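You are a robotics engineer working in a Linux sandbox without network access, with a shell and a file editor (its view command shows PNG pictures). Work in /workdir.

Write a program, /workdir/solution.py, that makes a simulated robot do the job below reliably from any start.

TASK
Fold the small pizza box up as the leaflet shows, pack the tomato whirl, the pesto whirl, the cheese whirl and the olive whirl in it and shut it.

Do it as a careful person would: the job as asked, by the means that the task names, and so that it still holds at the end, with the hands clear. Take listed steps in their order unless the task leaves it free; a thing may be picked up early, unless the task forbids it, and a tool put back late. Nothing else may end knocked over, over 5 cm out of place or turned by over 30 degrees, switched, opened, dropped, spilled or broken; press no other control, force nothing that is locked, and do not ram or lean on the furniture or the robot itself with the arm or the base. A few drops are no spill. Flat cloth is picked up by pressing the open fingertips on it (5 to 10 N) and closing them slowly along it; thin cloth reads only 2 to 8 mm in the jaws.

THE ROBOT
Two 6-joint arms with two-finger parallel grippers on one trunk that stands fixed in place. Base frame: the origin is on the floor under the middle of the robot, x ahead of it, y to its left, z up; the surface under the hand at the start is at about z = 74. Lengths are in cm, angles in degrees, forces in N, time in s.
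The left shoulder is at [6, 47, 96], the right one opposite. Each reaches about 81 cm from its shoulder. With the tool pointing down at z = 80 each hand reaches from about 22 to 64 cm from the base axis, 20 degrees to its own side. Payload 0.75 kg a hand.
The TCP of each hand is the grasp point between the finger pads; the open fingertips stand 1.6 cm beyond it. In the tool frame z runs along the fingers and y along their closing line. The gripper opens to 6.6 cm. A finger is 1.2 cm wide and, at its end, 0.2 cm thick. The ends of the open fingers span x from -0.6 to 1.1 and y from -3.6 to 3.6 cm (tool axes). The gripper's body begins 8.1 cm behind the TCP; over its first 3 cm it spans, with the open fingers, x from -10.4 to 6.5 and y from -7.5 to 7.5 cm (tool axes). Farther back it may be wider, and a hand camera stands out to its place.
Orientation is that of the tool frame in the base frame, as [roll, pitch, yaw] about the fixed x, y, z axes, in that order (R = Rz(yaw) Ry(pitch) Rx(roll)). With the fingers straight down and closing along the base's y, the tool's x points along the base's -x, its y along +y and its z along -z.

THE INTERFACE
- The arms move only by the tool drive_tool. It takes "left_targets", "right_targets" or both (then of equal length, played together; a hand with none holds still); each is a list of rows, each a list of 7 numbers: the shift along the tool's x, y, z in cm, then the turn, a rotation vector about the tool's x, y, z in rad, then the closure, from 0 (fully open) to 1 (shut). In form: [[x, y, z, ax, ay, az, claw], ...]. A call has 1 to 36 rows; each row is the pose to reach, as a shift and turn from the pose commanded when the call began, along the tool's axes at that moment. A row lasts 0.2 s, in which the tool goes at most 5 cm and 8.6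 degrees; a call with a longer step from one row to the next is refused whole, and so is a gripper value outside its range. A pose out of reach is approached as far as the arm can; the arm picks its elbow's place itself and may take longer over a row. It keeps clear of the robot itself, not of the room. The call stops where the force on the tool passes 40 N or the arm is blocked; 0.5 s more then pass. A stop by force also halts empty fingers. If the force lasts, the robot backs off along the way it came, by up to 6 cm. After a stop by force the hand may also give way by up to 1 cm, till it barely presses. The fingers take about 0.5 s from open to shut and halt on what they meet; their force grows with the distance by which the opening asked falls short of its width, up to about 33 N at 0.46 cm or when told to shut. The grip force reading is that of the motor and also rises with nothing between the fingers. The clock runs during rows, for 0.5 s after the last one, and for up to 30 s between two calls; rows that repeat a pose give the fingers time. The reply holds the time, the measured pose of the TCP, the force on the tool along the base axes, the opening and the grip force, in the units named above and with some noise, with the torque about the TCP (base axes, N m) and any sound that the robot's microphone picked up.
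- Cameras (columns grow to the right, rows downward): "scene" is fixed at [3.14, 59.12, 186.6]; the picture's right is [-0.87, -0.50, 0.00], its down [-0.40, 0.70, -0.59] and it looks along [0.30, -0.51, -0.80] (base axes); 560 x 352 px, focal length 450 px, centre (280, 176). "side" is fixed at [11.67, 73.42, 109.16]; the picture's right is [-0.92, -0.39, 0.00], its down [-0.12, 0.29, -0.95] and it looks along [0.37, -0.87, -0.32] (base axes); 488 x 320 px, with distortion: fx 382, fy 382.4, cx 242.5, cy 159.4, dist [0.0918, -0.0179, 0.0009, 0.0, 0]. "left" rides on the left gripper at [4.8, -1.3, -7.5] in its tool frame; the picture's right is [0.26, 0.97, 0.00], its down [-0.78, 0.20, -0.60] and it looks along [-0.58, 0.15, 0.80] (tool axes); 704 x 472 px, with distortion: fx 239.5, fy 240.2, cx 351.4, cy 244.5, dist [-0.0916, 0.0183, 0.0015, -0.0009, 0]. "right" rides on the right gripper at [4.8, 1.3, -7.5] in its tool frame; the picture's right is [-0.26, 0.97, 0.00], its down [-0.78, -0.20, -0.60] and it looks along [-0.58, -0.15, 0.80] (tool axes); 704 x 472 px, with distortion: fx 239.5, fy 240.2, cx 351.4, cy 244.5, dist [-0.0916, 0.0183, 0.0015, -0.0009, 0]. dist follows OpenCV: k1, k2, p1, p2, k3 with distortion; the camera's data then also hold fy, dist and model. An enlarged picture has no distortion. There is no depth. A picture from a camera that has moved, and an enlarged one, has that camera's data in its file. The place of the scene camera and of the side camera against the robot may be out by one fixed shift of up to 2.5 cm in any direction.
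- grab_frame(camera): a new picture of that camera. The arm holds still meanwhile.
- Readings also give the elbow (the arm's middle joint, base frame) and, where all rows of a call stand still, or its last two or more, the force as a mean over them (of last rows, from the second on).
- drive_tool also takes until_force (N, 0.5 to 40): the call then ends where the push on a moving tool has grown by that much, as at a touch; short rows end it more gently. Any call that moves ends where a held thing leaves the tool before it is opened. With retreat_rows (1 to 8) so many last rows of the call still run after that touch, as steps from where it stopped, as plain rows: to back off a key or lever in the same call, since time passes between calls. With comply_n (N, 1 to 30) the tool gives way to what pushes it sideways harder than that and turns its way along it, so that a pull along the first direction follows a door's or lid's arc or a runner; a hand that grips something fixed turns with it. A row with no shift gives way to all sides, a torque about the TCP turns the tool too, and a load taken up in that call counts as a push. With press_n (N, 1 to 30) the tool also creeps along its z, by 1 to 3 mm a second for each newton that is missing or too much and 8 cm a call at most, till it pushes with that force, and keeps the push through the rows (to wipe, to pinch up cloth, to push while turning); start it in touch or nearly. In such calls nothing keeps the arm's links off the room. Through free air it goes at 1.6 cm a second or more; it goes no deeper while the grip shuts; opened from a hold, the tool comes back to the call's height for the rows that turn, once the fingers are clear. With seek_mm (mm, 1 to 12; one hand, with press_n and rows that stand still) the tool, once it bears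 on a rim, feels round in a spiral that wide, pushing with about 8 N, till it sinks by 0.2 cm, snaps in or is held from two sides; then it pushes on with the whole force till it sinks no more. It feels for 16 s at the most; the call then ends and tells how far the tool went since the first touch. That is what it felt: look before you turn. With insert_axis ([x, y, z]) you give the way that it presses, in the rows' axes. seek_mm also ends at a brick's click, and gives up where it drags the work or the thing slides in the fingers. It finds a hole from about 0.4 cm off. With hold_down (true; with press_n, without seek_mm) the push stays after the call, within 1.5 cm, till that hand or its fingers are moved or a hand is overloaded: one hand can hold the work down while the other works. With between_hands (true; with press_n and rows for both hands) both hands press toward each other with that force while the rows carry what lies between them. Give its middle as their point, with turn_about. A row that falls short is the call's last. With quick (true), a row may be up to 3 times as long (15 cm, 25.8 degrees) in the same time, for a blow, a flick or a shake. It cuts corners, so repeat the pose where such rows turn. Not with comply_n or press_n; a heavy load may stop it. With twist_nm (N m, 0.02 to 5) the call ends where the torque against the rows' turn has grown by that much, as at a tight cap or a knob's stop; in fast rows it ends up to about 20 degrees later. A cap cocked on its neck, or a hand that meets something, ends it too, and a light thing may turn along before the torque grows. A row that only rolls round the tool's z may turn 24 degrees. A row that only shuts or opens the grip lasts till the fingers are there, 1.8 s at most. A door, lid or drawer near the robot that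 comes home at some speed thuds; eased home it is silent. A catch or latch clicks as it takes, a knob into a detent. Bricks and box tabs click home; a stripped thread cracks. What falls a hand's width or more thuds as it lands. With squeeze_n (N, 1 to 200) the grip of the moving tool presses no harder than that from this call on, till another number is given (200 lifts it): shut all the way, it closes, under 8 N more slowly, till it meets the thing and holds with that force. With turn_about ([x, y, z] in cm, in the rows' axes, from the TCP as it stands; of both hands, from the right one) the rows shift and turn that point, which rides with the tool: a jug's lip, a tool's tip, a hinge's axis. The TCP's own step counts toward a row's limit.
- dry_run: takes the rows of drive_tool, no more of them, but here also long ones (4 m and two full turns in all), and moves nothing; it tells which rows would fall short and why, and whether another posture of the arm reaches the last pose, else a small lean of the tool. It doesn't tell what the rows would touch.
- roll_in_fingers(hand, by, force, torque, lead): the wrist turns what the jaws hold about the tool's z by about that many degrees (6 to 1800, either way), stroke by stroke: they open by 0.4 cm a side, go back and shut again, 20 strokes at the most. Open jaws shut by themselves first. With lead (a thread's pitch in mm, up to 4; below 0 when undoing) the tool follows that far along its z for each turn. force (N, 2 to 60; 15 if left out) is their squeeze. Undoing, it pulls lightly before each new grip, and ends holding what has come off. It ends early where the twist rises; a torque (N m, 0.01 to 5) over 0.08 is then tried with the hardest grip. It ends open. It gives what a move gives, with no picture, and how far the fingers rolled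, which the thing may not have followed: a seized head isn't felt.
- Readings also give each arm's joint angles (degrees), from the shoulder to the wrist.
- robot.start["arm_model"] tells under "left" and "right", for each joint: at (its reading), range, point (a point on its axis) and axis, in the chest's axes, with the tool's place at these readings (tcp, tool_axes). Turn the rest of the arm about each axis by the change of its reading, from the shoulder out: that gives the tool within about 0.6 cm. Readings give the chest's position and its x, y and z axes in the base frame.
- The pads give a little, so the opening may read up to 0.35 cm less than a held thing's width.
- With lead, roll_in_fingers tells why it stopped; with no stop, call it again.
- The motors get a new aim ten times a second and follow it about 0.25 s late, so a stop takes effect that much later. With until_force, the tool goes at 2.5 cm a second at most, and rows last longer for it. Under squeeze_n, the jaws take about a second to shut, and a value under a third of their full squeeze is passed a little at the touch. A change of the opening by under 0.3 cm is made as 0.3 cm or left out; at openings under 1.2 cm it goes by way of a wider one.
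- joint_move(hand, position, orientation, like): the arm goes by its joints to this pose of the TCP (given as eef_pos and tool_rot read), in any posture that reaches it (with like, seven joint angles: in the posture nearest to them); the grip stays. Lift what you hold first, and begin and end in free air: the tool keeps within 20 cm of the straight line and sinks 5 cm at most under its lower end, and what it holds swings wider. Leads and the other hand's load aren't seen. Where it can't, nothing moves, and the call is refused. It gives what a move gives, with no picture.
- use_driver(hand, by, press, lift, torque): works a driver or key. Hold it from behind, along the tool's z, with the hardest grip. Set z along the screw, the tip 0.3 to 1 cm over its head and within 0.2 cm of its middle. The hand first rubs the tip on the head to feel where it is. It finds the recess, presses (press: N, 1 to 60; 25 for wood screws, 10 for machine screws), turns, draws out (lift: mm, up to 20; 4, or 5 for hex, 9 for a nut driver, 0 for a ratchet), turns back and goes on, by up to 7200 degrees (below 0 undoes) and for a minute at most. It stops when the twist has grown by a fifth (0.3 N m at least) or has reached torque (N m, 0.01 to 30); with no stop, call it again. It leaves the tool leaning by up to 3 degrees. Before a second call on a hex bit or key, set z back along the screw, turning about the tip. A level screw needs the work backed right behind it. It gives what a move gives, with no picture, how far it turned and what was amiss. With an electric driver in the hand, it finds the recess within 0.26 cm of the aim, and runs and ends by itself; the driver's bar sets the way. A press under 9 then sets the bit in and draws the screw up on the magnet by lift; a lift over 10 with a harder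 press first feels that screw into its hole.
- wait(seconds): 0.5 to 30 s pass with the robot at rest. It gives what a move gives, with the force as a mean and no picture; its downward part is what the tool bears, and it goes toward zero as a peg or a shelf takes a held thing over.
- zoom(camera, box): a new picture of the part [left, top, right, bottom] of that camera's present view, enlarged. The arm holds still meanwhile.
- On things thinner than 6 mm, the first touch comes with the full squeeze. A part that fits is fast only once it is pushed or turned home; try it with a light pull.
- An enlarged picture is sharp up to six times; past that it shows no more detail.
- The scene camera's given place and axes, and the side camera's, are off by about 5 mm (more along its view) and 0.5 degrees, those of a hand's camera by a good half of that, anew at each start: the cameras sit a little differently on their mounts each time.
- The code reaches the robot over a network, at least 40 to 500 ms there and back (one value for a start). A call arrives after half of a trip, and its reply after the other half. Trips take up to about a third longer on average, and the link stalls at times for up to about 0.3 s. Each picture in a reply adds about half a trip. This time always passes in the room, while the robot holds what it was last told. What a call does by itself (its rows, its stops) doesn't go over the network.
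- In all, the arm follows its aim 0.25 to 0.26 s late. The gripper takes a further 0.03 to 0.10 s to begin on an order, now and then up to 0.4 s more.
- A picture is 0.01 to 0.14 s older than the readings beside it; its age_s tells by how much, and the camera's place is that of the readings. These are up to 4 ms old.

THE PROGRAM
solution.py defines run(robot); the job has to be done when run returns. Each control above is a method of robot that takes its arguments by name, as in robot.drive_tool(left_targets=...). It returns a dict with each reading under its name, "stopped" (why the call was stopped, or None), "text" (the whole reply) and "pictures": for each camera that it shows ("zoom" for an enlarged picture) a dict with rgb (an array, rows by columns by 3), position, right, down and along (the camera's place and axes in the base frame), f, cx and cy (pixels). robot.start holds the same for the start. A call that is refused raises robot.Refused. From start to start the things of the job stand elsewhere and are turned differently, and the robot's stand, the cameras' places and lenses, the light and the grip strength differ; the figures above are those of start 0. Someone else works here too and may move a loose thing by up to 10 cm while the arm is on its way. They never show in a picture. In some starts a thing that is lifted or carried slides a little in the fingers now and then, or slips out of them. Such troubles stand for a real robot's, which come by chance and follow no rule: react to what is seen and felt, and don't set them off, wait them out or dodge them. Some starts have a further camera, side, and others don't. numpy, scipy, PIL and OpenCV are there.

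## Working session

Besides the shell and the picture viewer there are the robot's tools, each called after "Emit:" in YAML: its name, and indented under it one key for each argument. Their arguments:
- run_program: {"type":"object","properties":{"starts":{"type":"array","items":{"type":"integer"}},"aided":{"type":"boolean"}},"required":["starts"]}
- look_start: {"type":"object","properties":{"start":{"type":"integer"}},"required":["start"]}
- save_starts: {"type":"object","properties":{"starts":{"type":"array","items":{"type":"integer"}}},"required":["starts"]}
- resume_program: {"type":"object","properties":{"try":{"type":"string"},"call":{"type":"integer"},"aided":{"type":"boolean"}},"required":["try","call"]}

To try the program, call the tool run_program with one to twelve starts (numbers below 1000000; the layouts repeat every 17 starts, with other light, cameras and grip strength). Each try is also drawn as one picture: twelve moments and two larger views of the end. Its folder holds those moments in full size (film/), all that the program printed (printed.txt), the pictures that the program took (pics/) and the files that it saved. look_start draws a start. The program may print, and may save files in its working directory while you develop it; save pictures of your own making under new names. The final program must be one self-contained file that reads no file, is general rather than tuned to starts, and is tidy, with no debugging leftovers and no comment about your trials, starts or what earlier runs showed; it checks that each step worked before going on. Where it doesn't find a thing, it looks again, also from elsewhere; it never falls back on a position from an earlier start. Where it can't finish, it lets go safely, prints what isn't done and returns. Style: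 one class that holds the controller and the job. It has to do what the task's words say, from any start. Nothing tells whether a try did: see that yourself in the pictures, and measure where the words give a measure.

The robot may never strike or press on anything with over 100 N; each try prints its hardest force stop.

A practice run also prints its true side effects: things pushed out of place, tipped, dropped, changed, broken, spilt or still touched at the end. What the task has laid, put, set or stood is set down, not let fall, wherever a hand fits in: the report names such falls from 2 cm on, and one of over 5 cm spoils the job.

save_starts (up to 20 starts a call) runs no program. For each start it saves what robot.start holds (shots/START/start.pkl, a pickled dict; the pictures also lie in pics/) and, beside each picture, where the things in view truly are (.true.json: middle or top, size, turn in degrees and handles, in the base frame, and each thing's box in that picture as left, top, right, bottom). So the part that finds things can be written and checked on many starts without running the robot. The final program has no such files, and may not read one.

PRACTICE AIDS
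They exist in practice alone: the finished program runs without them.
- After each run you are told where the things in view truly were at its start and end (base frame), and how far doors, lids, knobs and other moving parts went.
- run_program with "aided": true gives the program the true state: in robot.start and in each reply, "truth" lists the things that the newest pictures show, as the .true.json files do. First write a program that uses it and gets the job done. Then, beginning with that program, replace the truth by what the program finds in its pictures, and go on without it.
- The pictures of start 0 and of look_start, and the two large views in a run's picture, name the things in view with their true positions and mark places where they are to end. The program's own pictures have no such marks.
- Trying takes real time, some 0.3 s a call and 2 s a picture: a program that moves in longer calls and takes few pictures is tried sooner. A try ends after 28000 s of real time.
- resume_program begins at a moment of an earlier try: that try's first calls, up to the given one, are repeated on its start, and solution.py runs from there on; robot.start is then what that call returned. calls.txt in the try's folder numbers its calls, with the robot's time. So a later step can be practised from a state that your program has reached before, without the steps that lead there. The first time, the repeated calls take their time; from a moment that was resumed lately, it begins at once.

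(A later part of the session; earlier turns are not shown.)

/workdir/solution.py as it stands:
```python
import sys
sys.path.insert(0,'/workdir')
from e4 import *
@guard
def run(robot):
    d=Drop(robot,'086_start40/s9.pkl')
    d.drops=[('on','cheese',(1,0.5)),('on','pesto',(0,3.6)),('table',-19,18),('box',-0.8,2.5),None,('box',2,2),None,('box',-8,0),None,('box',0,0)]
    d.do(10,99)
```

```bash
cd /workdir && ./go 0 99 && cat solution.py && cat dev.py && cat p0_head.py
```

```text
import sys
sys.path.insert(0,'/workdir')
from dev import *
@guard
def run(robot):
    d=Dev(robot)
    
    d.do(0,99)
import os,sys,pickle,time,traceback,inspect
os.environ.setdefault('OPENBLAS_NUM_THREADS','1')
from job import *
np.set_printoptions(suppress=True,precision=2,linewidth=220)
NM={'front wall':'front','wall top':'top','inner wall':'inner','back wall':'back','lid flap':'flap','right lid wing':'right wing','left lid wing':'left wing'}
def short(n): return ''.join(w[0] for w in n.split()) if ' ' in n else n[:2]
class Link:
    def __init__(s,r,n=0): s.r=r; s.start=r.start; s.n=n; s.T={}; s.fresh={}; s.note(r.start); s.Refused=r.Refused; s.t=0
    def note(s,o):
        s.fresh={}
        for t in o.get('truth',[]):
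            n=t['name'].replace('small pizza box','').strip(); s.fresh[NM.get(n,n) or 'box']=t
        s.T.update(s.fresh); s.t=o.get('time_s',getattr(s,'t',0))
    def __getattr__(s,k):
        f=getattr(s.r,k)
        def g(**a):
            o=f(**a); s.n+=1; s.note(o)
            ex=[l[:170] for l in o['text'].split('\n') if not l.startswith(('left_','right_','time_s','chest','left joints','right joints','stops so far'))]
            if ex and k=='drive_tool': print('   !!',s.n,[e[:110] for e in ex])
            return o
        return g
class Dev(PizzaBoxJob):
    def __init__(s,robot,state=None):
        if not isinstance(robot,Off): sys.stdout=open('log.txt','w',buffering=1)
        if state:
            s.table=s.loose=None; s.clicks=0; s.limit=60.5; s.dropped=False
            s.__dict__.update(pickle.load(open(state if state[0]=='/' else '/workdir/runs/'+state,'rb'))); s.robot=Link(robot,s.calls); s.robot.T={**s.T,**s.robot.T}; s.build_blank()
            for a in s.arms.values(): a.gain=getattr(a,'gain',.9); a.held=getattr(a,'held',None); a.trust=getattr(a,'trust',0)
        else: super().__init__(Link(robot))
        s.dump=True; s.told={}
    def save(s,name):
        s.calls=s.robot.n; s.T=s.robot.T; s.reading={k:v for k,v in s.reading.items() if k!='pictures'}
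        pickle.dump({k:v for k,v in s.__dict__.items() if k not in('robot','sheet')},open(name+'.pkl','wb')); print('SAVED',name,'at call',s.calls)
    def tr(s,all=False):
        T=s.robot.T; b=T.get('box'); now={short(n):round(t['now']) for n,t in T.items() if 'now' in t}
        if b: now['@']=f"{b['centre'][0]},{b['centre'][1]},{b['yaw']%360:.0f}"+(f" tilt{b['tilt']}" if b['tilt'] else '')
        o={k:v for k,v in now.items() if (all and v!=0) or (v!=s.told.get(k,0) if k=='@' else abs(v-s.told.get(k,0))>1)}; s.told.update(o)
        return ' '.join(f'{k}={v}' for k,v in o.items())
    def draw(s,view,state):
        im=view.rgb.copy(); e=s.edges(view,state,np.ones(15,bool),3)
        if e:
            for uv,l,f in zip(e.pixels,e.like.max(1),e.free):
                if f: cv2.circle(im,tuple(np.round(uv*8).astype(int)),10,(0,255,0) if l>.35 else (255,0,0),-1,cv2.LINE_AA,3)
        return im
    def fit(s,view,starts=()):
        f=super().fit(view,starts); s.fits.append(f); return f
    def locate(s,view,shapes=(),reach=12,swing=36):
        k=dict(reach=reach,swing=swing)
        pri=(s.state.copy(),s.spread.copy()); s.fits=[]; ok=super().locate(view,shapes,**k); T=s.robot.fresh
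        f=next((f for f in s.fits if f.state is s.state),None) or max(s.fits,key=lambda f:f.evidence); st=f.state
        b=s.robot.T.get('box'); e=f"({st[12]-b['centre'][0]:.1f},{st[13]-b['centre'][1]:.1f},{s.wrap(st[17]-b['yaw']):.0f})" if b else ''
        sd=np.sqrt(np.diag(s.spread))
        a=' '.join(f"{short(n)}={st[18+i]:.0f}"+(f"/{T[n]['now']:.0f}" if n in T else '') for n,i in s.index.items() if i and(pri[1][18+i,18+i]>36 or(shapes and n in shapes[0])or(n in T and abs(T[n]['now']-st[18+i])>7)))
        print(f" {s.robot.n} look {view.hand[0]} {'ok' if ok else 'FAIL'} {f.evidence:.0f}/{f.amount:.0f} {[round(f.evidence) for f in s.fits] if len(s.fits)>1 else ''} box {st[12]:.1f},{st[13]:.1f},{st[17]:.0f} e{e} {a}")
        if s.dump:
            cv2.imwrite(f'v{s.robot.n:03d}.jpg',s.draw(view,st)[:,:,::-1],[1,80]); s.fits=[]
            pickle.dump((pri,shapes,k,{k:v for k,v in s.reading.items() if k!='pictures'},view.hand,{h:(a.mount,a.cast,a.held) for h,a in s.arms.items()},T,{**s.pic,'rgb':cv2.imencode('.png',s.pic['rgb'])[1]}),open(f'v{s.robot.n:03d}.pk','wb'))
        return ok
    def find_mount(s,view):
        f=super().find_mount(view)
        if f[0]>s.arms[view.hand].trust: print(' ',s.robot.n,'mount',view.hand,round(f[0],2),f[1])
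        return f
    def prepare(s,hand,picture):
        s.pic=picture; return super().prepare(hand,picture)
    def save(s,name):
        s.calls=s.robot.n; s.T=s.robot.T; s.reading={k:v for k,v in s.reading.items() if k!='pictures'}
        pickle.dump({k:v for k,v in s.__dict__.items() if k not in('robot','sheet','pic','fits')},open(name+'.pkl','wb')); print('SAVED',name,'at call',s.calls)
    def move(s,h,*goals,**k):
        ok=super().move(h,*goals,**k); f=sys._getframe(1)
        while f.f_code.co_name in('go','carry','lift'): f=f.f_back
        tag=f.f_code.co_name; ch=s.tr()
        if tag in('settle','travel') and ok and not ch: return ok
        tip,R=s.pose(h); a=s.arms[h]; aim=s.forward(h,a.aim+s.state[OFFSETS[h]])[0]; B=s.rot(UP,s.yaw); v=lambda x,n:','.join(f'{c:.{n}f}' for c in x)
        print(f"   {s.robot.n} {tag} {h[0]}{'' if ok else ' STOP'} at {v(s.in_box(tip),1)} e {v((tip-aim)@B,1)} w{s.opening(h):.1f}/{a.gap:.1f} g{s.reading[h+'_grip_force']:.0f} F{v(s.reading[h+'_force'],0)} | {ch}")
        return ok
    def feel_table(s,job,inside):
        super().feel_table(job,inside); print('     lift',round(job.lift,2))
    def bring(s,place):
        print(' ',s.robot.n,'bring',np.round(s.state[[12,13,17]],1),'->',place); super().bring(place)
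    def attempt(s,name,step,creases,shapes):
        i=[x[0] for x in s.steps_of_job()].index(name); ok=super().attempt(name,step,creases,shapes)
        print(f"== {i} {name}: {'ok' if ok else 'FAILED'} t={s.robot.t:.0f} | {s.tr(True)}"); s.save(f's{i}'); return ok
    def do(s,a,b=99):
        for st in s.steps_of_job()[a:b+1]:
            if not s.attempt(*st): return False
        if b==99: s.withdraw()
        return True
    def snap(s,name,p=None,r=10,cam='side'):
        if not hasattr(s,'cams'): s.cams={}
        if cam not in s.cams: s.cams[cam]={k:v for k,v in s.robot.grab_frame(camera=cam)['pictures'][cam].items()}
        c=s.cams[cam]; d=(s.spot(0,0,3) if p is None else p)-c['position']; z=d@c['along']; u=c['cx']+c['f']*(d@c['right'])/z; v=c['cy']+c['f']*(d@c['down'])/z; w=c['f']*r/z; H,W=c['rgb'].shape[:2]
        o=s.robot.zoom(camera=cam,box=[int(x) for x in np.clip([u-1.5*w,v-w,u+1.5*w,v+w],0,[W,H,W,H])]); cv2.imwrite(name+'.png',o['pictures']['zoom']['rgb'][:,:,::-1])
    def whirls(s,view,middle,reach):
        F=PizzaBoxJob.whirls(s,view,middle,reach); W={k[:3]:np.array(t['centre']) for k,t in s.robot.T.items() if 'whirl' in k}; o=[]; im=view.rgb.copy()
        for f in F:
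            k=min(W,key=lambda k:np.linalg.norm((W[k]-f.top)[:2])) if W else ''
            o.append(f"{k} {f.score:.2f} {np.round((f.top-(W[k] if W else 0))[:2],1)}")
            a=np.linspace(0,6.28,24)
            for uv in s.project(view,s.camera(view,s.state),f.top+2.6*np.c_[np.cos(a),np.sin(a),0*a]): cv2.circle(im,tuple(np.round(uv).astype(int)),1,(0,255,255),-1)
        print(f" {s.robot.n} whirls",' | '.join(o))
        if s.dump: cv2.imwrite(f'w{s.robot.n:03d}.jpg',im[:,:,::-1],[1,80])
        return F
    def find_raised(s,whirls,view,aside):
        z=[w.top[2] for w in whirls]; super().find_raised(whirls,view,aside); W={k[:3]:np.array(t['centre']) for k,t in s.robot.T.items() if 'whirl' in k}
        print('     raised',[round(float(w.top[2]-a),1) for w,a in zip(whirls,z)],{k:np.round(s.in_box(c),1).tolist() for k,c in W.items()})
    def find_table(s,views):
        super().find_table(views); near=lambda y:next((x for x in np.arange(5,60,.5) if (s.table@[x,y,1]).max()<0),-1)
        print('  table near edge at y=-10,5,20,35:',[float(near(y)) for y in(-10,5,20,35)],'left end',max([y for y in range(70) if (s.table@[42,y,1]).max()<0]),'tray',s.loose.mean(0))
def guard(f):
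    def run(robot):
        try: f(robot)
        except Exception as e: print(''.join(l for l in traceback.format_exc().splitlines(True) if '^^' not in l and '~~' not in l)[-900:])
    return run
class Off:
    offline=1; Refused=Exception
    def __init__(s,n):
        import json
        s.start=pickle.load(open(f'/workdir/shots/{n}/start.pkl','rb')); s.start['truth']=[t for c in s.start['pictures'] for t in json.load(open(f'/workdir/shots/{n}/pics/000_{c}.true.json'))['things']]
def replay(path,start=7):
    d=Dev(Off(start%17)); d.dump=False; pri,shapes,k,d.reading,hand,arms,T,pic=pickle.load(open(path,'rb')); d.state,d.spread=pri[0].copy(),pri[1].copy()
    st=os.path.dirname(path)+'/s0.pkl'
    if os.path.exists(st): d.arms=pickle.load(open(st,'rb'))['arms']
    for h,(m,c,held) in arms.items(): d.arms[h].mount,d.arms[h].cast,d.arms[h].held=m,c,held
    d.robot.fresh=T; d.robot.T=T; return d,d.prepare(hand,{**pic,'rgb':cv2.imdecode(pic['rgb'],1)}),shapes,k
"""Fold the small pizza box as its leaflet shows, pack the four whirls in it and shut it.

Lengths are in cm, angles in degrees and forces in N. The box frame has its origin under the
middle of the base, x toward the right side wall, y toward the lid and z up.
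"""
import re
from contextlib import suppress
from itertools import cycle
from types import SimpleNamespace

import cv2
import numpy as np
from scipy.spatial import ConvexHull
from scipy.spatial.transform import Rotation

HANDS = ("left", "right")
UP = np.array([0.0, 0.0, 1.0])
DOWN = np.diag([-1.0, 1.0, -1.0])

# The gripper and the arm.
OPEN, HAND, REACH = 6.6, 21.6, 58.5
PARKING = {"left": (34, 36, 96), "right": (32, -28, 98)}
TIP = np.array([0.3, 0.0, 1.6])
FINGER = np.array([[1.56, 1.37, -1.4], [0.99, -0.02, 1.6], [-0.01, -0.03, 1.6], [-1.04, 0.23, -1.4]])
BODY = np.array([[0, 7.5, -8.1], [0, -7.5, -8.1], [6.5, 0, -7], [-10.4, 0, -8.1], [-6, 0, -8.1], [0, 0, -8.1]])
PLATFORM = (18.8, 85.5)
JOINTS = [0, 1, 3, 4, 5, 6]
STICTION = np.array([0.16, 1.08, 0.5, 0.18, 0.28, 0.2])
WEIGHT, WEIGHT_BEHIND = 9.5, 18.4
STIFFNESS = np.array([230.0, 205.0, 300.0, 36.0, 108.0, 36.0])

# The blank: name, parent, a point of the crease, the way out from it, and the right half's outline.
CARD = 0.3
SPINE = [
    ("base", None, (0, 0), (0, 1), [(8.15, -8.65), (8.15, 8.65)]),
    ("front", "base", (0, -8.65), (0, -1), [(8.3, -8.65), (8.3, -13.75)]),
    ("top", "front", (0, -13.75), (0, -1), [(7.9, -13.75), (7.9, -14.5)]),
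    ("inner", "top", (0, -14.5), (0, -1),
     [(7.9, -14.5), (7.6, -19.5), (6.2, -19.5), (6.1, -19.8), (2.9, -19.8), (2.8, -19.5)]),
    ("back", "base", (0, 8.65), (0, 1), [(8.15, 8.65), (8.15, 13.75)]),
    ("lid", "back", (0, 13.75), (0, 1), [(7.7, 13.75), (7.7, 14.35), (7.7, 29.3), (7.7, 30.05)]),
    ("flap", "lid", (0, 30.05), (0, 1), [(7.15, 30.05), (6.05, 34.35)]),
]
PAIRS = [
    ("side", "base", (8.15, 0), (1, 0), [(8.15, -8.33), (13.25, -8.33), (13.25, 8.33), (8.15, 8.33)]),
    ("front ear", "side", (10.8, -8.33), (0, -1),
     [(8.44, -8.33), (13.1, -8.33), (13.1, -12.4), (12.1, -14.35), (8.44, -14.35)]),
    ("back ear", "side", (10.8, 8.33), (0, 1),
     [(8.44, 8.33), (13.1, 8.33), (13.1, 12.15), (12.1, 14.15), (8.44, 14.15)]),
    ("wing", "lid", (7.7, 22), (1, 0),
     [(7.7, 14.35), (8.7, 14.6), (9.6, 15.35), (10.8, 16.8), (12, 19.1), (12, 27.75), (7.7, 29.3)]),
]
SLOT = [(2.65, -8.33), (6.35, -8.33), (6.35, -7.87), (2.65, -7.87)]
SIDES = {"right": 1, "left": -1}

# A fingertip lifts a flat panel only if it lies square to the edge: the turns to try where it slips.
SKEWS = (3, -3, 0, 6, -6, 1.5, -1.5)

# The strip that becomes the front wall, and its shapes: flat, curled, raised, half up, sprung open and rolled in.
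STRIP = ("front", "top", "inner")
SHAPES = [dict(zip(STRIP, angles)) for angles in
          ((0, 0, 0), (0, 1, 13), (15, 2, 15), (30, 4, 18), (42, 4, 18), (50, 48, 22), (51, 42, 62), (90, 85, 95))]

# The shapes of the back wall and the lid: laid back, sprung open, ajar and shut.
LIDS = [dict(back=30, lid=0), dict(back=48, lid=15), dict(back=53, lid=35), dict(back=53, lid=55, flap=70),
        dict(back=88, lid=80, flap=95), dict(back=90, lid=92, flap=88)]

# The whirls, the height at which the tray bears them, their places in the box and the way in.
WHIRL_RADIUS, WHIRL_HEIGHT, TRAY = 2.6, 2.2, 0.4
PLACES = [(2.3, 2.5), (-3.9, 2.5), (2.3, -3.7), (-3.9, -3.7)]
ENTRY = -135

# What is estimated: each arm's joint offsets, the box's place and turn, and the angle of each crease.
OFFSETS = {"left": slice(0, 6), "right": slice(6, 12)}
PLACE, TURN, FOLDS = slice(12, 15), slice(15, 18), slice(18, 33)


class Stuck(Exception):
    """A step could not be done."""


class PizzaBoxJob:
    def __init__(self, robot):
        self.robot = robot
        self.reading = robot.start
        self.table, self.loose, self.limit, self.clicks, self.dropped = None, None, 60.5, 0, False
        self.random = np.random.default_rng(0)
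        self.state = np.zeros(FOLDS.stop)
        self.state[PLACE], self.state[TURN] = (40, 10, 74), (0, 0, 180)
        self.spread = np.diag(np.r_[[1.5, 1.5, 1.5, 2.5, 3, 3.5] * 2, 30, 30, 0.3, 0.1, 0.1, 90, [0.2] * 15] ** 2)
        self.build_blank()
        self.arms = {hand: self.build_arm(hand) for hand in HANDS}
        for hand in HANDS:
            self.resume(hand)

    # ------------------------------------------------------------------ geometry

    @staticmethod
    def rot(axis, degrees=1.0):
        return cv2.Rodrigues(np.radians(np.asarray(axis, float) * degrees))[0]

    @staticmethod
    def rotvec(matrix):
        return Rotation.from_matrix(matrix).as_rotvec(degrees=True)

    @staticmethod
    def unit(vector):
        return vector / (np.linalg.norm(vector, axis=-1, keepdims=True) + 1e-9)

    @staticmethod
    def wrap(degrees):
        return (degrees + 180) % 360 - 180

    def pointing(self, yaw, lean=0.0, toward=0.0):
        """Fingers down and turned by yaw, then leant so that the tips point toward an azimuth."""
        return self.rot(self.rot(UP, toward) @ [0, -1, 0], lean) @ self.rot(UP, yaw) @ DOWN
```

Emit:
run_program:
  starts: [42,34,35,44,48,49,36,47,46,39,33,28]
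  aided: true

```text
start 42: the program ran to its end; ended at 2080 s after 910 calls; force stops 0; side effects: none; picture: runs/091_start42/film.png
truly, at the start (base frame, cm): small pizza box middle [43.1, 11.3, 74.1], turned 174.0 degrees; tomato whirl middle [32.3, -39.1, 75.5], turned -85.0 degrees; small pizza box inside top [43.1, 11.1, 74.3], turned 174.0 degrees; pesto whirl middle [33.0, -47.6, 75.5], turned -15.0 degrees; cheese whirl middle [40.8, -38.3, 75.5], turned 55.0 degrees; olive whirl middle [41.5, -46.9, 75.5], turned 125.0 degrees; small pizza box right back ear middle [31.2, 1.4, 74.1], turned to 0.0 degrees (shut 90.0, open 0.0); small pizza box back wall middle [41.9, 0.1, 74.1], turned to -0.0 degrees (shut 90.0, open 0.0); small pizza box right lid wing middle [31.0, -9.8, 74.1], turned to 0.0 degrees (shut 90.0, open 0.0); small pizza box lid middle [40.7, -10.5, 74.1], turned to 0.0 degrees (shut 90.0, open 0.0); small pizza box right side middle [32.5, 12.5, 74.1], turned to -0.0 degrees (shut 90.0, open 0.0); small pizza box left back ear middle [52.5, -1.0, 74.1], turned to 0.0 degrees (shut 90.0, open 0.0); small baking tray middle [36.9, -43.0, 74.5], turned -85.0 degrees; small pizza box left lid wing middle [50.3, -11.9, 74.1], turned to 0.0 degrees (shut 90.0, open 0.0); small pizza box lid flap middle [39.6, -20.7, 74.1], turned to 0.0 degrees (shut 90.0, open 0.0); small pizza box left side middle [53.8, 10.1, 74.1], turned to -0.0 degrees (shut 90.0, open 0.0)
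truly, at the end (base frame, cm): small pizza box middle [35.0, 6.3, 74.1], turned -179.0 degrees; tomato whirl middle [33.0, 3.8, 75.4], turned -84.0 degrees; small pizza box inside top [35.0, 6.1, 74.3], turned -179.0 degrees; pesto whirl middle [39.1, 3.9, 75.4], turned -18.0 degrees; cheese whirl middle [33.0, 10.0, 75.4], turned 57.0 degrees; olive whirl middle [39.5, 10.3, 75.4], turned 122.0 degrees; small pizza box wall top middle [34.9, 14.7, 79.3], turned to 84.0 degrees (shut 90.0, open 0.0); small baking tray middle [36.9, -42.9, 74.5], turned -85.0 degrees; small pizza box front wall middle [34.9, 15.0, 76.7], turned to 89.5 degrees (shut 90.0, open 0.0); small pizza box inner wall middle [34.9, 14.3, 76.8], turned to 95.1 degrees (shut 90.0, open 0.0); small pizza box right front ear middle [29.6, 14.5, 76.7], turned to 89.6 degrees (shut 90.0, open 0.0); small pizza box left front ear middle [40.1, 14.8, 76.7], turned to 89.6 degrees (shut 90.0, open 0.0); small pizza box lid flap middle [34.9, 13.8, 76.6], turned to 86.0 degrees (shut 90.0, open 0.0); small pizza box back wall middle [35.2, -2.4, 76.7], turned to 88.2 degrees (shut 90.0, open 0.0); small pizza box right back ear middle [29.9, -1.9, 76.7], turned to 94.0 degrees (shut 90.0, open 0.0); small pizza box left back ear middle [40.5, -1.7, 76.7], turned to 94.4 degrees (shut 90.0, open 0.0)
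truly, parts that move: small pizza box right back ear turns from 90 (shut) to 0 (open) degrees: 0 at the start, -5.6 to 172 on the way, 94 at the end; small pizza box back wall turns from 90 (shut) to 0 (open) degrees: -0 at the start, -1 to 90.6 on the way, 88.2 at the end; small pizza box right lid wing turns from 90 (shut) to 0 (open) degrees: 0 at the start, 0 to 172 on the way, 91 at the end; small pizza box lid turns from 90 (shut) to 0 (open) degrees: 0 at the start, -1.1 to 93.8 on the way, 93.8 at the end; small pizza box right side turns from 90 (shut) to 0 (open) degrees: -0 at the start, -0 to 137.4 on the way, 89.7 at the end; small pizza box left back ear turns from 90 (shut) to 0 (open) degrees: 0 at the start, -10.8 to 172 on the way, 94.4 at the end; small pizza box left lid wing turns from 90 (shut) to 0 (open) degrees: 0 at the start, 0 to 172 on the way, 94.7 at the end; small pizza box lid flap turns from 90 (shut) to 0 (open) degrees: 0 at the start, 0 to 122.4 on the way, 86 at the end

start 34: the program ran to its end; ended at 1510 s after 745 calls; force stops 1, the hardest at 40 N; side effects: none; picture: runs/091_start34/film.png
truly, at the start (base frame, cm): small pizza box middle [33.2, 11.5, 74.1], turned -151.0 degrees; tomato whirl middle [46.4, -33.0, 75.5], turned -70.0 degrees; small pizza box inside top [33.3, 11.3, 74.3], turned -151.0 degrees; pesto whirl middle [49.4, -41.1, 75.5], turned 0.0 degrees; cheese whirl middle [54.5, -30.1, 75.5], turned 70.0 degrees; olive whirl middle [57.4, -38.1, 75.5], turned 140.0 degrees; small pizza box back wall middle [38.7, 1.7, 74.1], turned to -0.0 degrees (shut 90.0, open 0.0); small pizza box right back ear middle [29.3, -3.5, 74.1], turned to 0.0 degrees (shut 90.0, open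 0.0); small pizza box right side middle [23.8, 6.3, 74.1], turned to -0.0 degrees (shut 90.0, open 0.0); small pizza box lid middle [43.9, -7.6, 74.1], turned to 0.0 degrees (shut 90.0, open 0.0); small pizza box left back ear middle [48.0, 7.0, 74.1], turned to 0.0 degrees (shut 90.0, open 0.0); small pizza box right lid wing middle [35.6, -12.7, 74.1], turned to 0.0 degrees (shut 90.0, open 0.0); small baking tray middle [51.9, -35.6, 74.5], turned -70.0 degrees; small pizza box left side middle [42.5, 16.7, 74.1], turned to -0.0 degrees (shut 90.0, open 0.0); small pizza box left lid wing middle [52.5, -3.2, 74.1], turned to 0.0 degrees (shut 90.0, open 0.0); small pizza box front wall middle [27.7, 21.3, 74.1], turned to -0.0 degrees (shut 90.0, open 0.0)
truly, at the end (base frame, cm): small pizza box middle [35.0, 6.3, 74.1], turned -180.0 degrees; tomato whirl middle [33.1, 3.7, 75.4], turned -73.0 degrees; small pizza box inside top [35.0, 6.2, 74.3], turned -180.0 degrees; pesto whirl middle [39.1, 4.0, 75.4], turned -6.0 degrees; cheese whirl middle [33.3, 9.8, 75.4], turned 68.0 degrees; olive whirl middle [39.8, 10.5, 75.4], turned 146.0 degrees; small pizza box wall top middle [35.0, 14.7, 79.3], turned to 85.7 degrees (shut 90.0, open 0.0); small pizza box front wall middle [35.0, 15.0, 76.7], turned to 89.5 degrees (shut 90.0, open 0.0); small pizza box inner wall middle [35.0, 14.3, 76.8], turned to 93.5 degrees (shut 90.0, open 0.0); small pizza box left front ear middle [40.2, 14.7, 76.7], turned to 89.6 degrees (shut 90.0, open 0.0); small pizza box lid flap middle [35.0, 13.9, 76.5], turned to 85.2 degrees (shut 90.0, open 0.0); small baking tray middle [51.9, -35.6, 74.5], turned -70.0 degrees; small pizza box back wall middle [35.1, -2.4, 76.7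], turned to 87.7 degrees (shut 90.0, open 0.0); small pizza box right back ear middle [29.8, -2.0, 76.7], turned to 89.7 degrees (shut 90.0, open 0.0); small pizza box left back ear middle [40.4, -2.0, 76.7], turned to 89.7 degrees (shut 90.0, open 0.0); small pizza box lid middle [35.0, 5.6, 78.9], turned to 94.6 degrees (shut 90.0, open 0.0)
truly, parts that move: small pizza box back wall turns from 90 (shut) to 0 (open) degrees: -0 at the start, -0.9 to 90.6 on the way, 87.7 at the end; small pizza box right back ear turns from 90 (shut) to 0 (open) degrees: 0 at the start, -9 to 172 on the way, 89.7 at the end; small pizza box right side turns from 90 (shut) to 0 (open) degrees: -0 at the start, -0 to 138.5 on the way, 89.6 at the end; small pizza box lid turns from 90 (shut) to 0 (open) degrees: 0 at the start, -0.1 to 94.6 on the way, 94.6 at the end; small pizza box left back ear turns from 90 (shut) to 0 (open) degrees: 0 at the start, -5.1 to 172 on the way, 89.7 at the end; small pizza box right lid wing turns from 90 (shut) to 0 (open) degrees: 0 at the start, 0 to 172 on the way, 89.6 at the end; small pizza box left side turns from 90 (shut) to 0 (open) degrees: -0 at the start, -0 to 137.3 on the way, 89.6 at the end; small pizza box left lid wing turns from 90 (shut) to 0 (open) degrees: 0 at the start, 0 to 171.5 on the way, 92.2 at the end

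start 35: the program ran to its end; ended at 1340 s after 726 calls; force stops 1, the hardest at 40 N; side effects: none; picture: runs/091_start35/film.png
truly, at the start (base frame, cm): small pizza box middle [41.1, 13.0, 74.1], turned 175.0 degrees; tomato whirl middle [48.4, -27.9, 75.5], turned -99.0 degrees; small pizza box inside top [41.0, 12.9, 74.3], turned 175.0 degrees; pesto whirl middle [47.1, -36.4, 75.5], turned -29.0 degrees; cheese whirl middle [56.9, -29.2, 75.5], turned 41.0 degrees; olive whirl middle [55.6, -37.7, 75.5], turned 111.0 degrees; small pizza box lid flap middle [38.5, -19.0, 74.1], turned to 0.0 degrees (shut 90.0, open 0.0); small baking tray middle [52.0, -32.8, 74.5], turned -99.0 degrees; small pizza box right back ear middle [29.5, 2.7, 74.1], turned to 0.0 degrees (shut 90.0, open 0.0); small pizza box right lid wing middle [29.6, -8.4, 74.1], turned to 0.0 degrees (shut 90.0, open 0.0); small pizza box lid middle [39.3, -8.8, 74.1], turned to 0.0 degrees (shut 90.0, open 0.0); small pizza box back wall middle [40.2, 1.9, 74.1], turned to -0.0 degrees (shut 90.0, open 0.0); small pizza box right side middle [30.4, 13.9, 74.1], turned to -0.0 degrees (shut 90.0, open 0.0); small pizza box left lid wing middle [49.0, -9.9, 74.1], turned to 0.0 degrees (shut 90.0, open 0.0); small pizza box left back ear middle [50.8, 1.1, 74.1], turned to 0.0 degrees (shut 90.0, open 0.0); small pizza box right front ear middle [31.3, 25.1, 74.1], turned to -0.0 degrees (shut 90.0, open 0.0)
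truly, at the end (base frame, cm): small pizza box middle [36.4, 9.4, 74.1], turned 180.0 degrees; tomato whirl middle [34.0, 6.9, 75.4], turned -94.0 degrees; small pizza box inside top [36.4, 9.2, 74.3], turned 180.0 degrees; pesto whirl middle [40.6, 6.9, 75.4], turned -30.0 degrees; cheese whirl middle [34.7, 12.8, 75.4], turned 37.0 degrees; olive whirl middle [40.9, 13.2, 75.4], turned 116.0 degrees; small pizza box wall top middle [36.4, 17.7, 79.3], turned to 84.1 degrees (shut 90.0, open 0.0); small pizza box front wall middle [36.4, 18.0, 76.7], turned to 89.5 degrees (shut 90.0, open 0.0); small pizza box right front ear middle [31.2, 17.7, 76.7], turned to 89.6 degrees (shut 90.0, open 0.0); small pizza box inner wall middle [36.4, 17.3, 76.8], turned to 95.0 degrees (shut 90.0, open 0.0); small pizza box lid flap middle [36.4, 16.9, 76.5], turned to 85.7 degrees (shut 90.0, open 0.0); small pizza box left front ear middle [41.6, 17.7, 76.7], turned to 89.6 degrees (shut 90.0, open 0.0); small pizza box lid middle [36.4, 8.7, 78.9], turned to 94.2 degrees (shut 90.0, open 0.0); small baking tray middle [52.2, -32.9, 74.5], turned -99.0 degrees; small pizza box right side middle [28.2, 9.4, 76.7], turned to 89.6 degrees (shut 90.0, open 0.0); small pizza box right lid wing middle [28.7, 8.9, 76.9], turned to 88.9 degrees (shut 90.0, open 0.0)
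truly, parts that move: small pizza box lid flap turns from 90 (shut) to 0 (open) degrees: 0 at the start, 0 to 125 on the way, 85.7 at the end; small pizza box right back ear turns from 90 (shut) to 0 (open) degrees: 0 at the start, -6.6 to 172 on the way, 89.8 at the end; small pizza box right lid wing turns from 90 (shut) to 0 (open) degrees: 0 at the start, 0 to 172 on the way, 88.9 at the end; small pizza box lid turns from 90 (shut) to 0 (open) degrees: 0 at the start, -1.3 to 94.2 on the way, 94.2 at the end; small pizza box back wall turns from 90 (shut) to 0 (open) degrees: -0 at the start, -0.6 to 90.6 on the way, 88.1 at the end; small pizza box right side turns from 90 (shut) to 0 (open) degrees: -0 at the start, -0 to 138 on the way, 89.6 at the end; small pizza box left lid wing turns from 90 (shut) to 0 (open) degrees: 0 at the start, 0 to 171.1 on the way, 88.9 at the end; small pizza box left back ear turns from 90 (shut) to 0 (open) degrees: 0 at the start, -13 to 172 on the way, 89.8 at the end

start 44: the program ran to its end; ended at 1384 s after 751 calls; force stops 5, the hardest at 40 N; side effects: none; picture: runs/091_start44/film.png
truly, at the start (base frame, cm): small pizza box middle [35.1, 14.5, 74.1], turned -177.0 degrees; tomato whirl middle [45.2, -30.1, 75.5], turned -96.0 degrees; small pizza box inside top [35.2, 14.4, 74.3], turned -177.0 degrees; pesto whirl middle [44.3, -38.6, 75.5], turned -26.0 degrees; cheese whirl middle [53.8, -31.0, 75.5], turned 44.0 degrees; olive whirl middle [52.9, -39.5, 75.5], turned 114.0 degrees; small pizza box right back ear middle [25.1, 2.8, 74.1], turned to 0.0 degrees (shut 90.0, open 0.0); small pizza box back wall middle [35.7, 3.3, 74.1], turned to -0.0 degrees (shut 90.0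, open 0.0); small pizza box right side middle [24.4, 13.9, 74.1], turned to -0.0 degrees (shut 90.0, open 0.0); small pizza box lid flap middle [36.9, -17.6, 74.1], turned to 0.0 degrees (shut 90.0, open 0.0); small baking tray middle [49.1, -34.8, 74.5], turned -96.0 degrees; small pizza box right lid wing middle [26.7, -8.2, 74.1], turned to 0.0 degrees (shut 90.0, open 0.0); small pizza box lid middle [36.3, -7.4, 74.1], turned to 0.0 degrees (shut 90.0, open 0.0); small pizza box left back ear middle [46.4, 3.9, 74.1], turned to 0.0 degrees (shut 90.0, open 0.0); small pizza box left side middle [45.8, 15.1, 74.1], turned to -0.0 degrees (shut 90.0, open 0.0); small pizza box right front ear middle [23.8, 25.2, 74.1], turned to -0.0 degrees (shut 90.0, open 0.0)
truly, at the end (base frame, cm): small pizza box middle [34.5, 7.5, 74.1], turned -179.0 degrees; tomato whirl middle [32.5, 5.2, 75.4], turned -89.0 degrees; small pizza box inside top [34.5, 7.3, 74.3], turned -179.0 degrees; pesto whirl middle [38.8, 5.2, 75.4], turned -23.0 degrees; cheese whirl middle [32.5, 11.5, 75.4], turned 41.0 degrees; olive whirl middle [39.0, 12.1, 75.4], turned 120.0 degrees; small pizza box wall top middle [34.4, 15.8, 79.3], turned to 86.0 degrees (shut 90.0, open 0.0); small pizza box front wall middle [34.4, 16.2, 76.7], turned to 89.5 degrees (shut 90.0, open 0.0); small pizza box inner wall middle [34.4, 15.5, 76.8], turned to 93.1 degrees (shut 90.0, open 0.0); small pizza box right front ear middle [29.2, 15.8, 76.7], turned to 89.6 degrees (shut 90.0, open 0.0); small pizza box left front ear middle [39.7, 15.9, 76.7], turned to 89.6 degrees (shut 90.0, open 0.0); small pizza box lid flap middle [34.4, 15.0, 76.5], turned to 85.6 degrees (shut 90.0, open 0.0); small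 baking tray middle [49.1, -34.8, 74.5], turned -96.0 degrees; small pizza box lid middle [34.5, 6.8, 78.9], turned to 94.2 degrees (shut 90.0, open 0.0); small pizza box back wall middle [34.6, -1.3, 76.7], turned to 88.0 degrees (shut 90.0, open 0.0); small pizza box right back ear middle [29.3, -0.9, 76.7], turned to 89.5 degrees (shut 90.0, open 0.0)
truly, parts that move: small pizza box right back ear turns from 90 (shut) to 0 (open) degrees: 0 at the start, -9.1 to 171.5 on the way, 89.5 at the end; small pizza box back wall turns from 90 (shut) to 0 (open) degrees: -0 at the start, -1.1 to 90.6 on the way, 88 at the end; small pizza box right side turns from 90 (shut) to 0 (open) degrees: -0 at the start, -0 to 139.5 on the way, 89.6 at the end; small pizza box lid flap turns from 90 (shut) to 0 (open) degrees: 0 at the start, 0 to 122.9 on the way, 85.6 at the end; small pizza box right lid wing turns from 90 (shut) to 0 (open) degrees: 0 at the start, 0 to 172 on the way, 89.4 at the end; small pizza box lid turns from 90 (shut) to 0 (open) degrees: 0 at the start, -1.1 to 94.2 on the way, 94.2 at the end; small pizza box left back ear turns from 90 (shut) to 0 (open) degrees: 0 at the start, -9.2 to 172 on the way, 89.6 at the end; small pizza box left side turns from 90 (shut) to 0 (open) degrees: -0 at the start, -0 to 139.4 on the way, 89.6 at the end

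start 48: the program ran to its end; ended at 1456 s after 771 calls; force stops 2, the hardest at 42 N; side effects: none; picture: runs/091_start48/film.png
truly, at the start (base frame, cm): small pizza box middle [33.1, 11.2, 74.1], turned 161.0 degrees; tomato whirl middle [28.0, -39.0, 75.5], turned -93.0 degrees; small pizza box inside top [33.1, 11.1, 74.3], turned 161.0 degrees; pesto whirl middle [27.6, -47.5, 75.5], turned -23.0 degrees; cheese whirl middle [36.6, -39.4, 75.5], turned 47.0 degrees; olive whirl middle [36.2, -48.0, 75.5], turned 117.0 degrees; small pizza box back wall middle [29.5, 0.6, 74.1], turned to -0.0 degrees (shut 90.0, open 0.0); small pizza box lid middle [26.0, -9.5, 74.1], turned to 0.0 degrees (shut 90.0, open 0.0); small pizza box left back ear middle [39.6, -2.8, 74.1], turned to 0.0 degrees (shut 90.0, open 0.0); small pizza box right back ear middle [19.4, 4.2, 74.1], turned to 0.0 degrees (shut 90.0, open 0.0); small pizza box left lid wing middle [35.0, -12.9, 74.1], turned to 0.0 degrees (shut 90.0, open 0.0); small pizza box right lid wing middle [16.7, -6.6, 74.1], turned to 0.0 degrees (shut 90.0, open 0.0); small pizza box lid flap middle [22.7, -19.2, 74.1], turned to 0.0 degrees (shut 90.0, open 0.0); small pizza box left side middle [43.3, 7.8, 74.1], turned to -0.0 degrees (shut 90.0, open 0.0); small pizza box right side middle [23.0, 14.7, 74.1], turned to -0.0 degrees (shut 90.0, open 0.0); small pizza box front wall middle [36.8, 21.9, 74.1], turned to -0.0 degrees (shut 90.0, open 0.0)
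truly, at the end (base frame, cm): small pizza box middle [34.8, 6.1, 74.1], turned -180.0 degrees; tomato whirl middle [32.6, 3.6, 75.4], turned -98.0 degrees; small pizza box inside top [34.8, 5.9, 74.3], turned -180.0 degrees; pesto whirl middle [39.0, 3.4, 75.4], turned -22.0 degrees; cheese whirl middle [33.0, 9.5, 75.4], turned 47.0 degrees; olive whirl middle [39.4, 10.4, 75.4], turned 109.0 degrees; small pizza box wall top middle [34.8, 14.4, 79.3], turned to 84.7 degrees (shut 90.0, open 0.0); small baking tray middle [32.1, -43.5, 74.5], turned -93.0 degrees; small pizza box front wall middle [34.8, 14.8, 76.7], turned to 89.5 degrees (shut 90.0, open 0.0); small pizza box inner wall middle [34.8, 14.0, 76.8], turned to 94.4 degrees (shut 90.0, open 0.0); small pizza box right front ear middle [29.6, 14.4, 76.7], turned to 89.6 degrees (shut 90.0, open 0.0); small pizza box left front ear middle [40.1, 14.4, 76.7], turned to 89.6 degrees (shut 90.0, open 0.0); small pizza box lid flap middle [34.8, 13.6, 76.5], turned to 86.6 degrees (shut 90.0, open 0.0); small pizza box back wall middle [34.9, -2.6, 76.7], turned to 89.0 degrees (shut 90.0, open 0.0); small pizza box right back ear middle [29.5, -2.3, 76.7], turned to 89.5 degrees (shut 90.0, open 0.0); small pizza box left back ear middle [40.2, -2.3, 76.7], turned to 89.5 degrees (shut 90.0, open 0.0)
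truly, parts that move: small pizza box back wall turns from 90 (shut) to 0 (open) degrees: -0 at the start, -0.6 to 90.6 on the way, 89 at the end; small pizza box lid turns from 90 (shut) to 0 (open) degrees: 0 at the start, -0.7 to 93.4 on the way, 93.4 at the end; small pizza box left back ear turns from 90 (shut) to 0 (open) degrees: 0 at the start, -15.5 to 167.5 on the way, 89.5 at the end; small pizza box right back ear turns from 90 (shut) to 0 (open) degrees: 0 at the start, -11 to 172 on the way, 89.5 at the end; small pizza box left lid wing turns from 90 (shut) to 0 (open) degrees: 0 at the start, 0 to 172 on the way, 89 at the end; small pizza box right lid wing turns from 90 (shut) to 0 (open) degrees: 0 at the start, 0 to 165.1 on the way, 88 at the end; small pizza box lid flap turns from 90 (shut) to 0 (open) degrees: 0 at the start, 0 to 122.8 on the way, 86.6 at the end; small pizza box left side turns from 90 (shut) to 0 (open) degrees: -0 at the start, -0 to 143.5 on the way, 89.5 at the end

start 49: the program ran to its end; ended at 1417 s after 741 calls; force stops 0; side effects: none; picture: runs/091_start49/film.png
truly, at the start (base frame, cm): small pizza box middle [31.0, 19.3, 74.1], turned -108.0 degrees; tomato whirl middle [56.8, -17.4, 75.5], turned -50.0 degrees; small pizza box inside top [31.1, 19.2, 74.3], turned -108.0 degrees; pesto whirl middle [62.4, -23.9, 75.5], turned 20.0 degrees; cheese whirl middle [63.4, -11.8, 75.5], turned 90.0 degrees; olive whirl middle [68.9, -18.4, 75.5], turned 160.0 degrees; small pizza box right back ear middle [38.3, 5.7, 74.1], turned to 0.0 degrees (shut 90.0, open 0.0); small pizza box right side middle [27.7, 9.1, 74.1], turned to -0.0 degrees (shut 90.0, open 0.0); small pizza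 box back wall middle [41.7, 15.8, 74.1], turned to -0.0 degrees (shut 90.0, open 0.0); small pizza box right lid wing middle [49.2, 3.2, 74.1], turned to 0.0 degrees (shut 90.0, open 0.0); small pizza box lid middle [51.9, 12.6, 74.1], turned to 0.0 degrees (shut 90.0, open 0.0); small pizza box right front ear middle [17.0, 12.6, 74.1], turned to -0.0 degrees (shut 90.0, open 0.0); small pizza box front wall middle [20.3, 22.7, 74.1], turned to -0.0 degrees (shut 90.0, open 0.0); small pizza box left back ear middle [44.9, 26.0, 74.1], turned to 0.0 degrees (shut 90.0, open 0.0); small pizza box left side middle [34.3, 29.5, 74.1], turned to -0.0 degrees (shut 90.0, open 0.0); small pizza box wall top middle [17.5, 23.6, 74.1], turned to -0.0 degrees (shut 90.0, open 0.0)
truly, at the end (base frame, cm): small pizza box middle [35.3, 6.0, 74.1], turned -180.0 degrees; tomato whirl middle [33.5, 3.6, 75.4], turned -52.0 degrees; small pizza box inside top [35.3, 5.9, 74.3], turned -180.0 degrees; pesto whirl middle [39.4, 3.5, 75.4], turned 13.0 degrees; cheese whirl middle [33.5, 9.8, 75.4], turned 89.0 degrees; olive whirl middle [40.0, 10.0, 75.4], turned 166.0 degrees; small pizza box wall top middle [35.3, 14.4, 79.3], turned to 85.1 degrees (shut 90.0, open 0.0); small pizza box front wall middle [35.3, 14.7, 76.7], turned to 89.5 degrees (shut 90.0, open 0.0); small pizza box inner wall middle [35.3, 14.0, 76.8], turned to 94.1 degrees (shut 90.0, open 0.0); small pizza box right front ear middle [30.1, 14.4, 76.7], turned to 89.6 degrees (shut 90.0, open 0.0); small pizza box left front ear middle [40.5, 14.4, 76.7], turned to 89.6 degrees (shut 90.0, open 0.0); small pizza box lid flap middle [35.3, 13.6, 76.5], turned to 86.3 degrees (shut 90.0, open 0.0);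 small pizza box back wall middle [35.3, -2.7, 76.7], turned to 88.7 degrees (shut 90.0, open 0.0); small pizza box right back ear middle [30.0, -2.2, 76.7], turned to 92.2 degrees (shut 90.0, open 0.0); small pizza box lid middle [35.3, 5.4, 78.9], turned to 93.6 degrees (shut 90.0, open 0.0); small pizza box left back ear middle [40.6, -2.2, 76.7], turned to 92.2 degrees (shut 90.0, open 0.0)
truly, parts that move: small pizza box right back ear turns from 90 (shut) to 0 (open) degrees: 0 at the start, -7.7 to 172 on the way, 92.2 at the end; small pizza box right side turns from 90 (shut) to 0 (open) degrees: -0 at the start, -0 to 141.2 on the way, 89.7 at the end; small pizza box back wall turns from 90 (shut) to 0 (open) degrees: -0 at the start, -0.8 to 90.6 on the way, 88.7 at the end; small pizza box right lid wing turns from 90 (shut) to 0 (open) degrees: 0 at the start, 0 to 172 on the way, 90.2 at the end; small pizza box lid turns from 90 (shut) to 0 (open) degrees: 0 at the start, -1.2 to 93.6 on the way, 93.6 at the end; small pizza box right front ear turns from 90 (shut) to 0 (open) degrees: -0 at the start, -7.7 to 145.8 on the way, 89.6 at the end; small pizza box front wall turns from 90 (shut) to 0 (open) degrees: -0 at the start, -0 to 90.5 on the way, 89.5 at the end; small pizza box left back ear turns from 90 (shut) to 0 (open) degrees: 0 at the start, -12.3 to 172 on the way, 92.2 at the end

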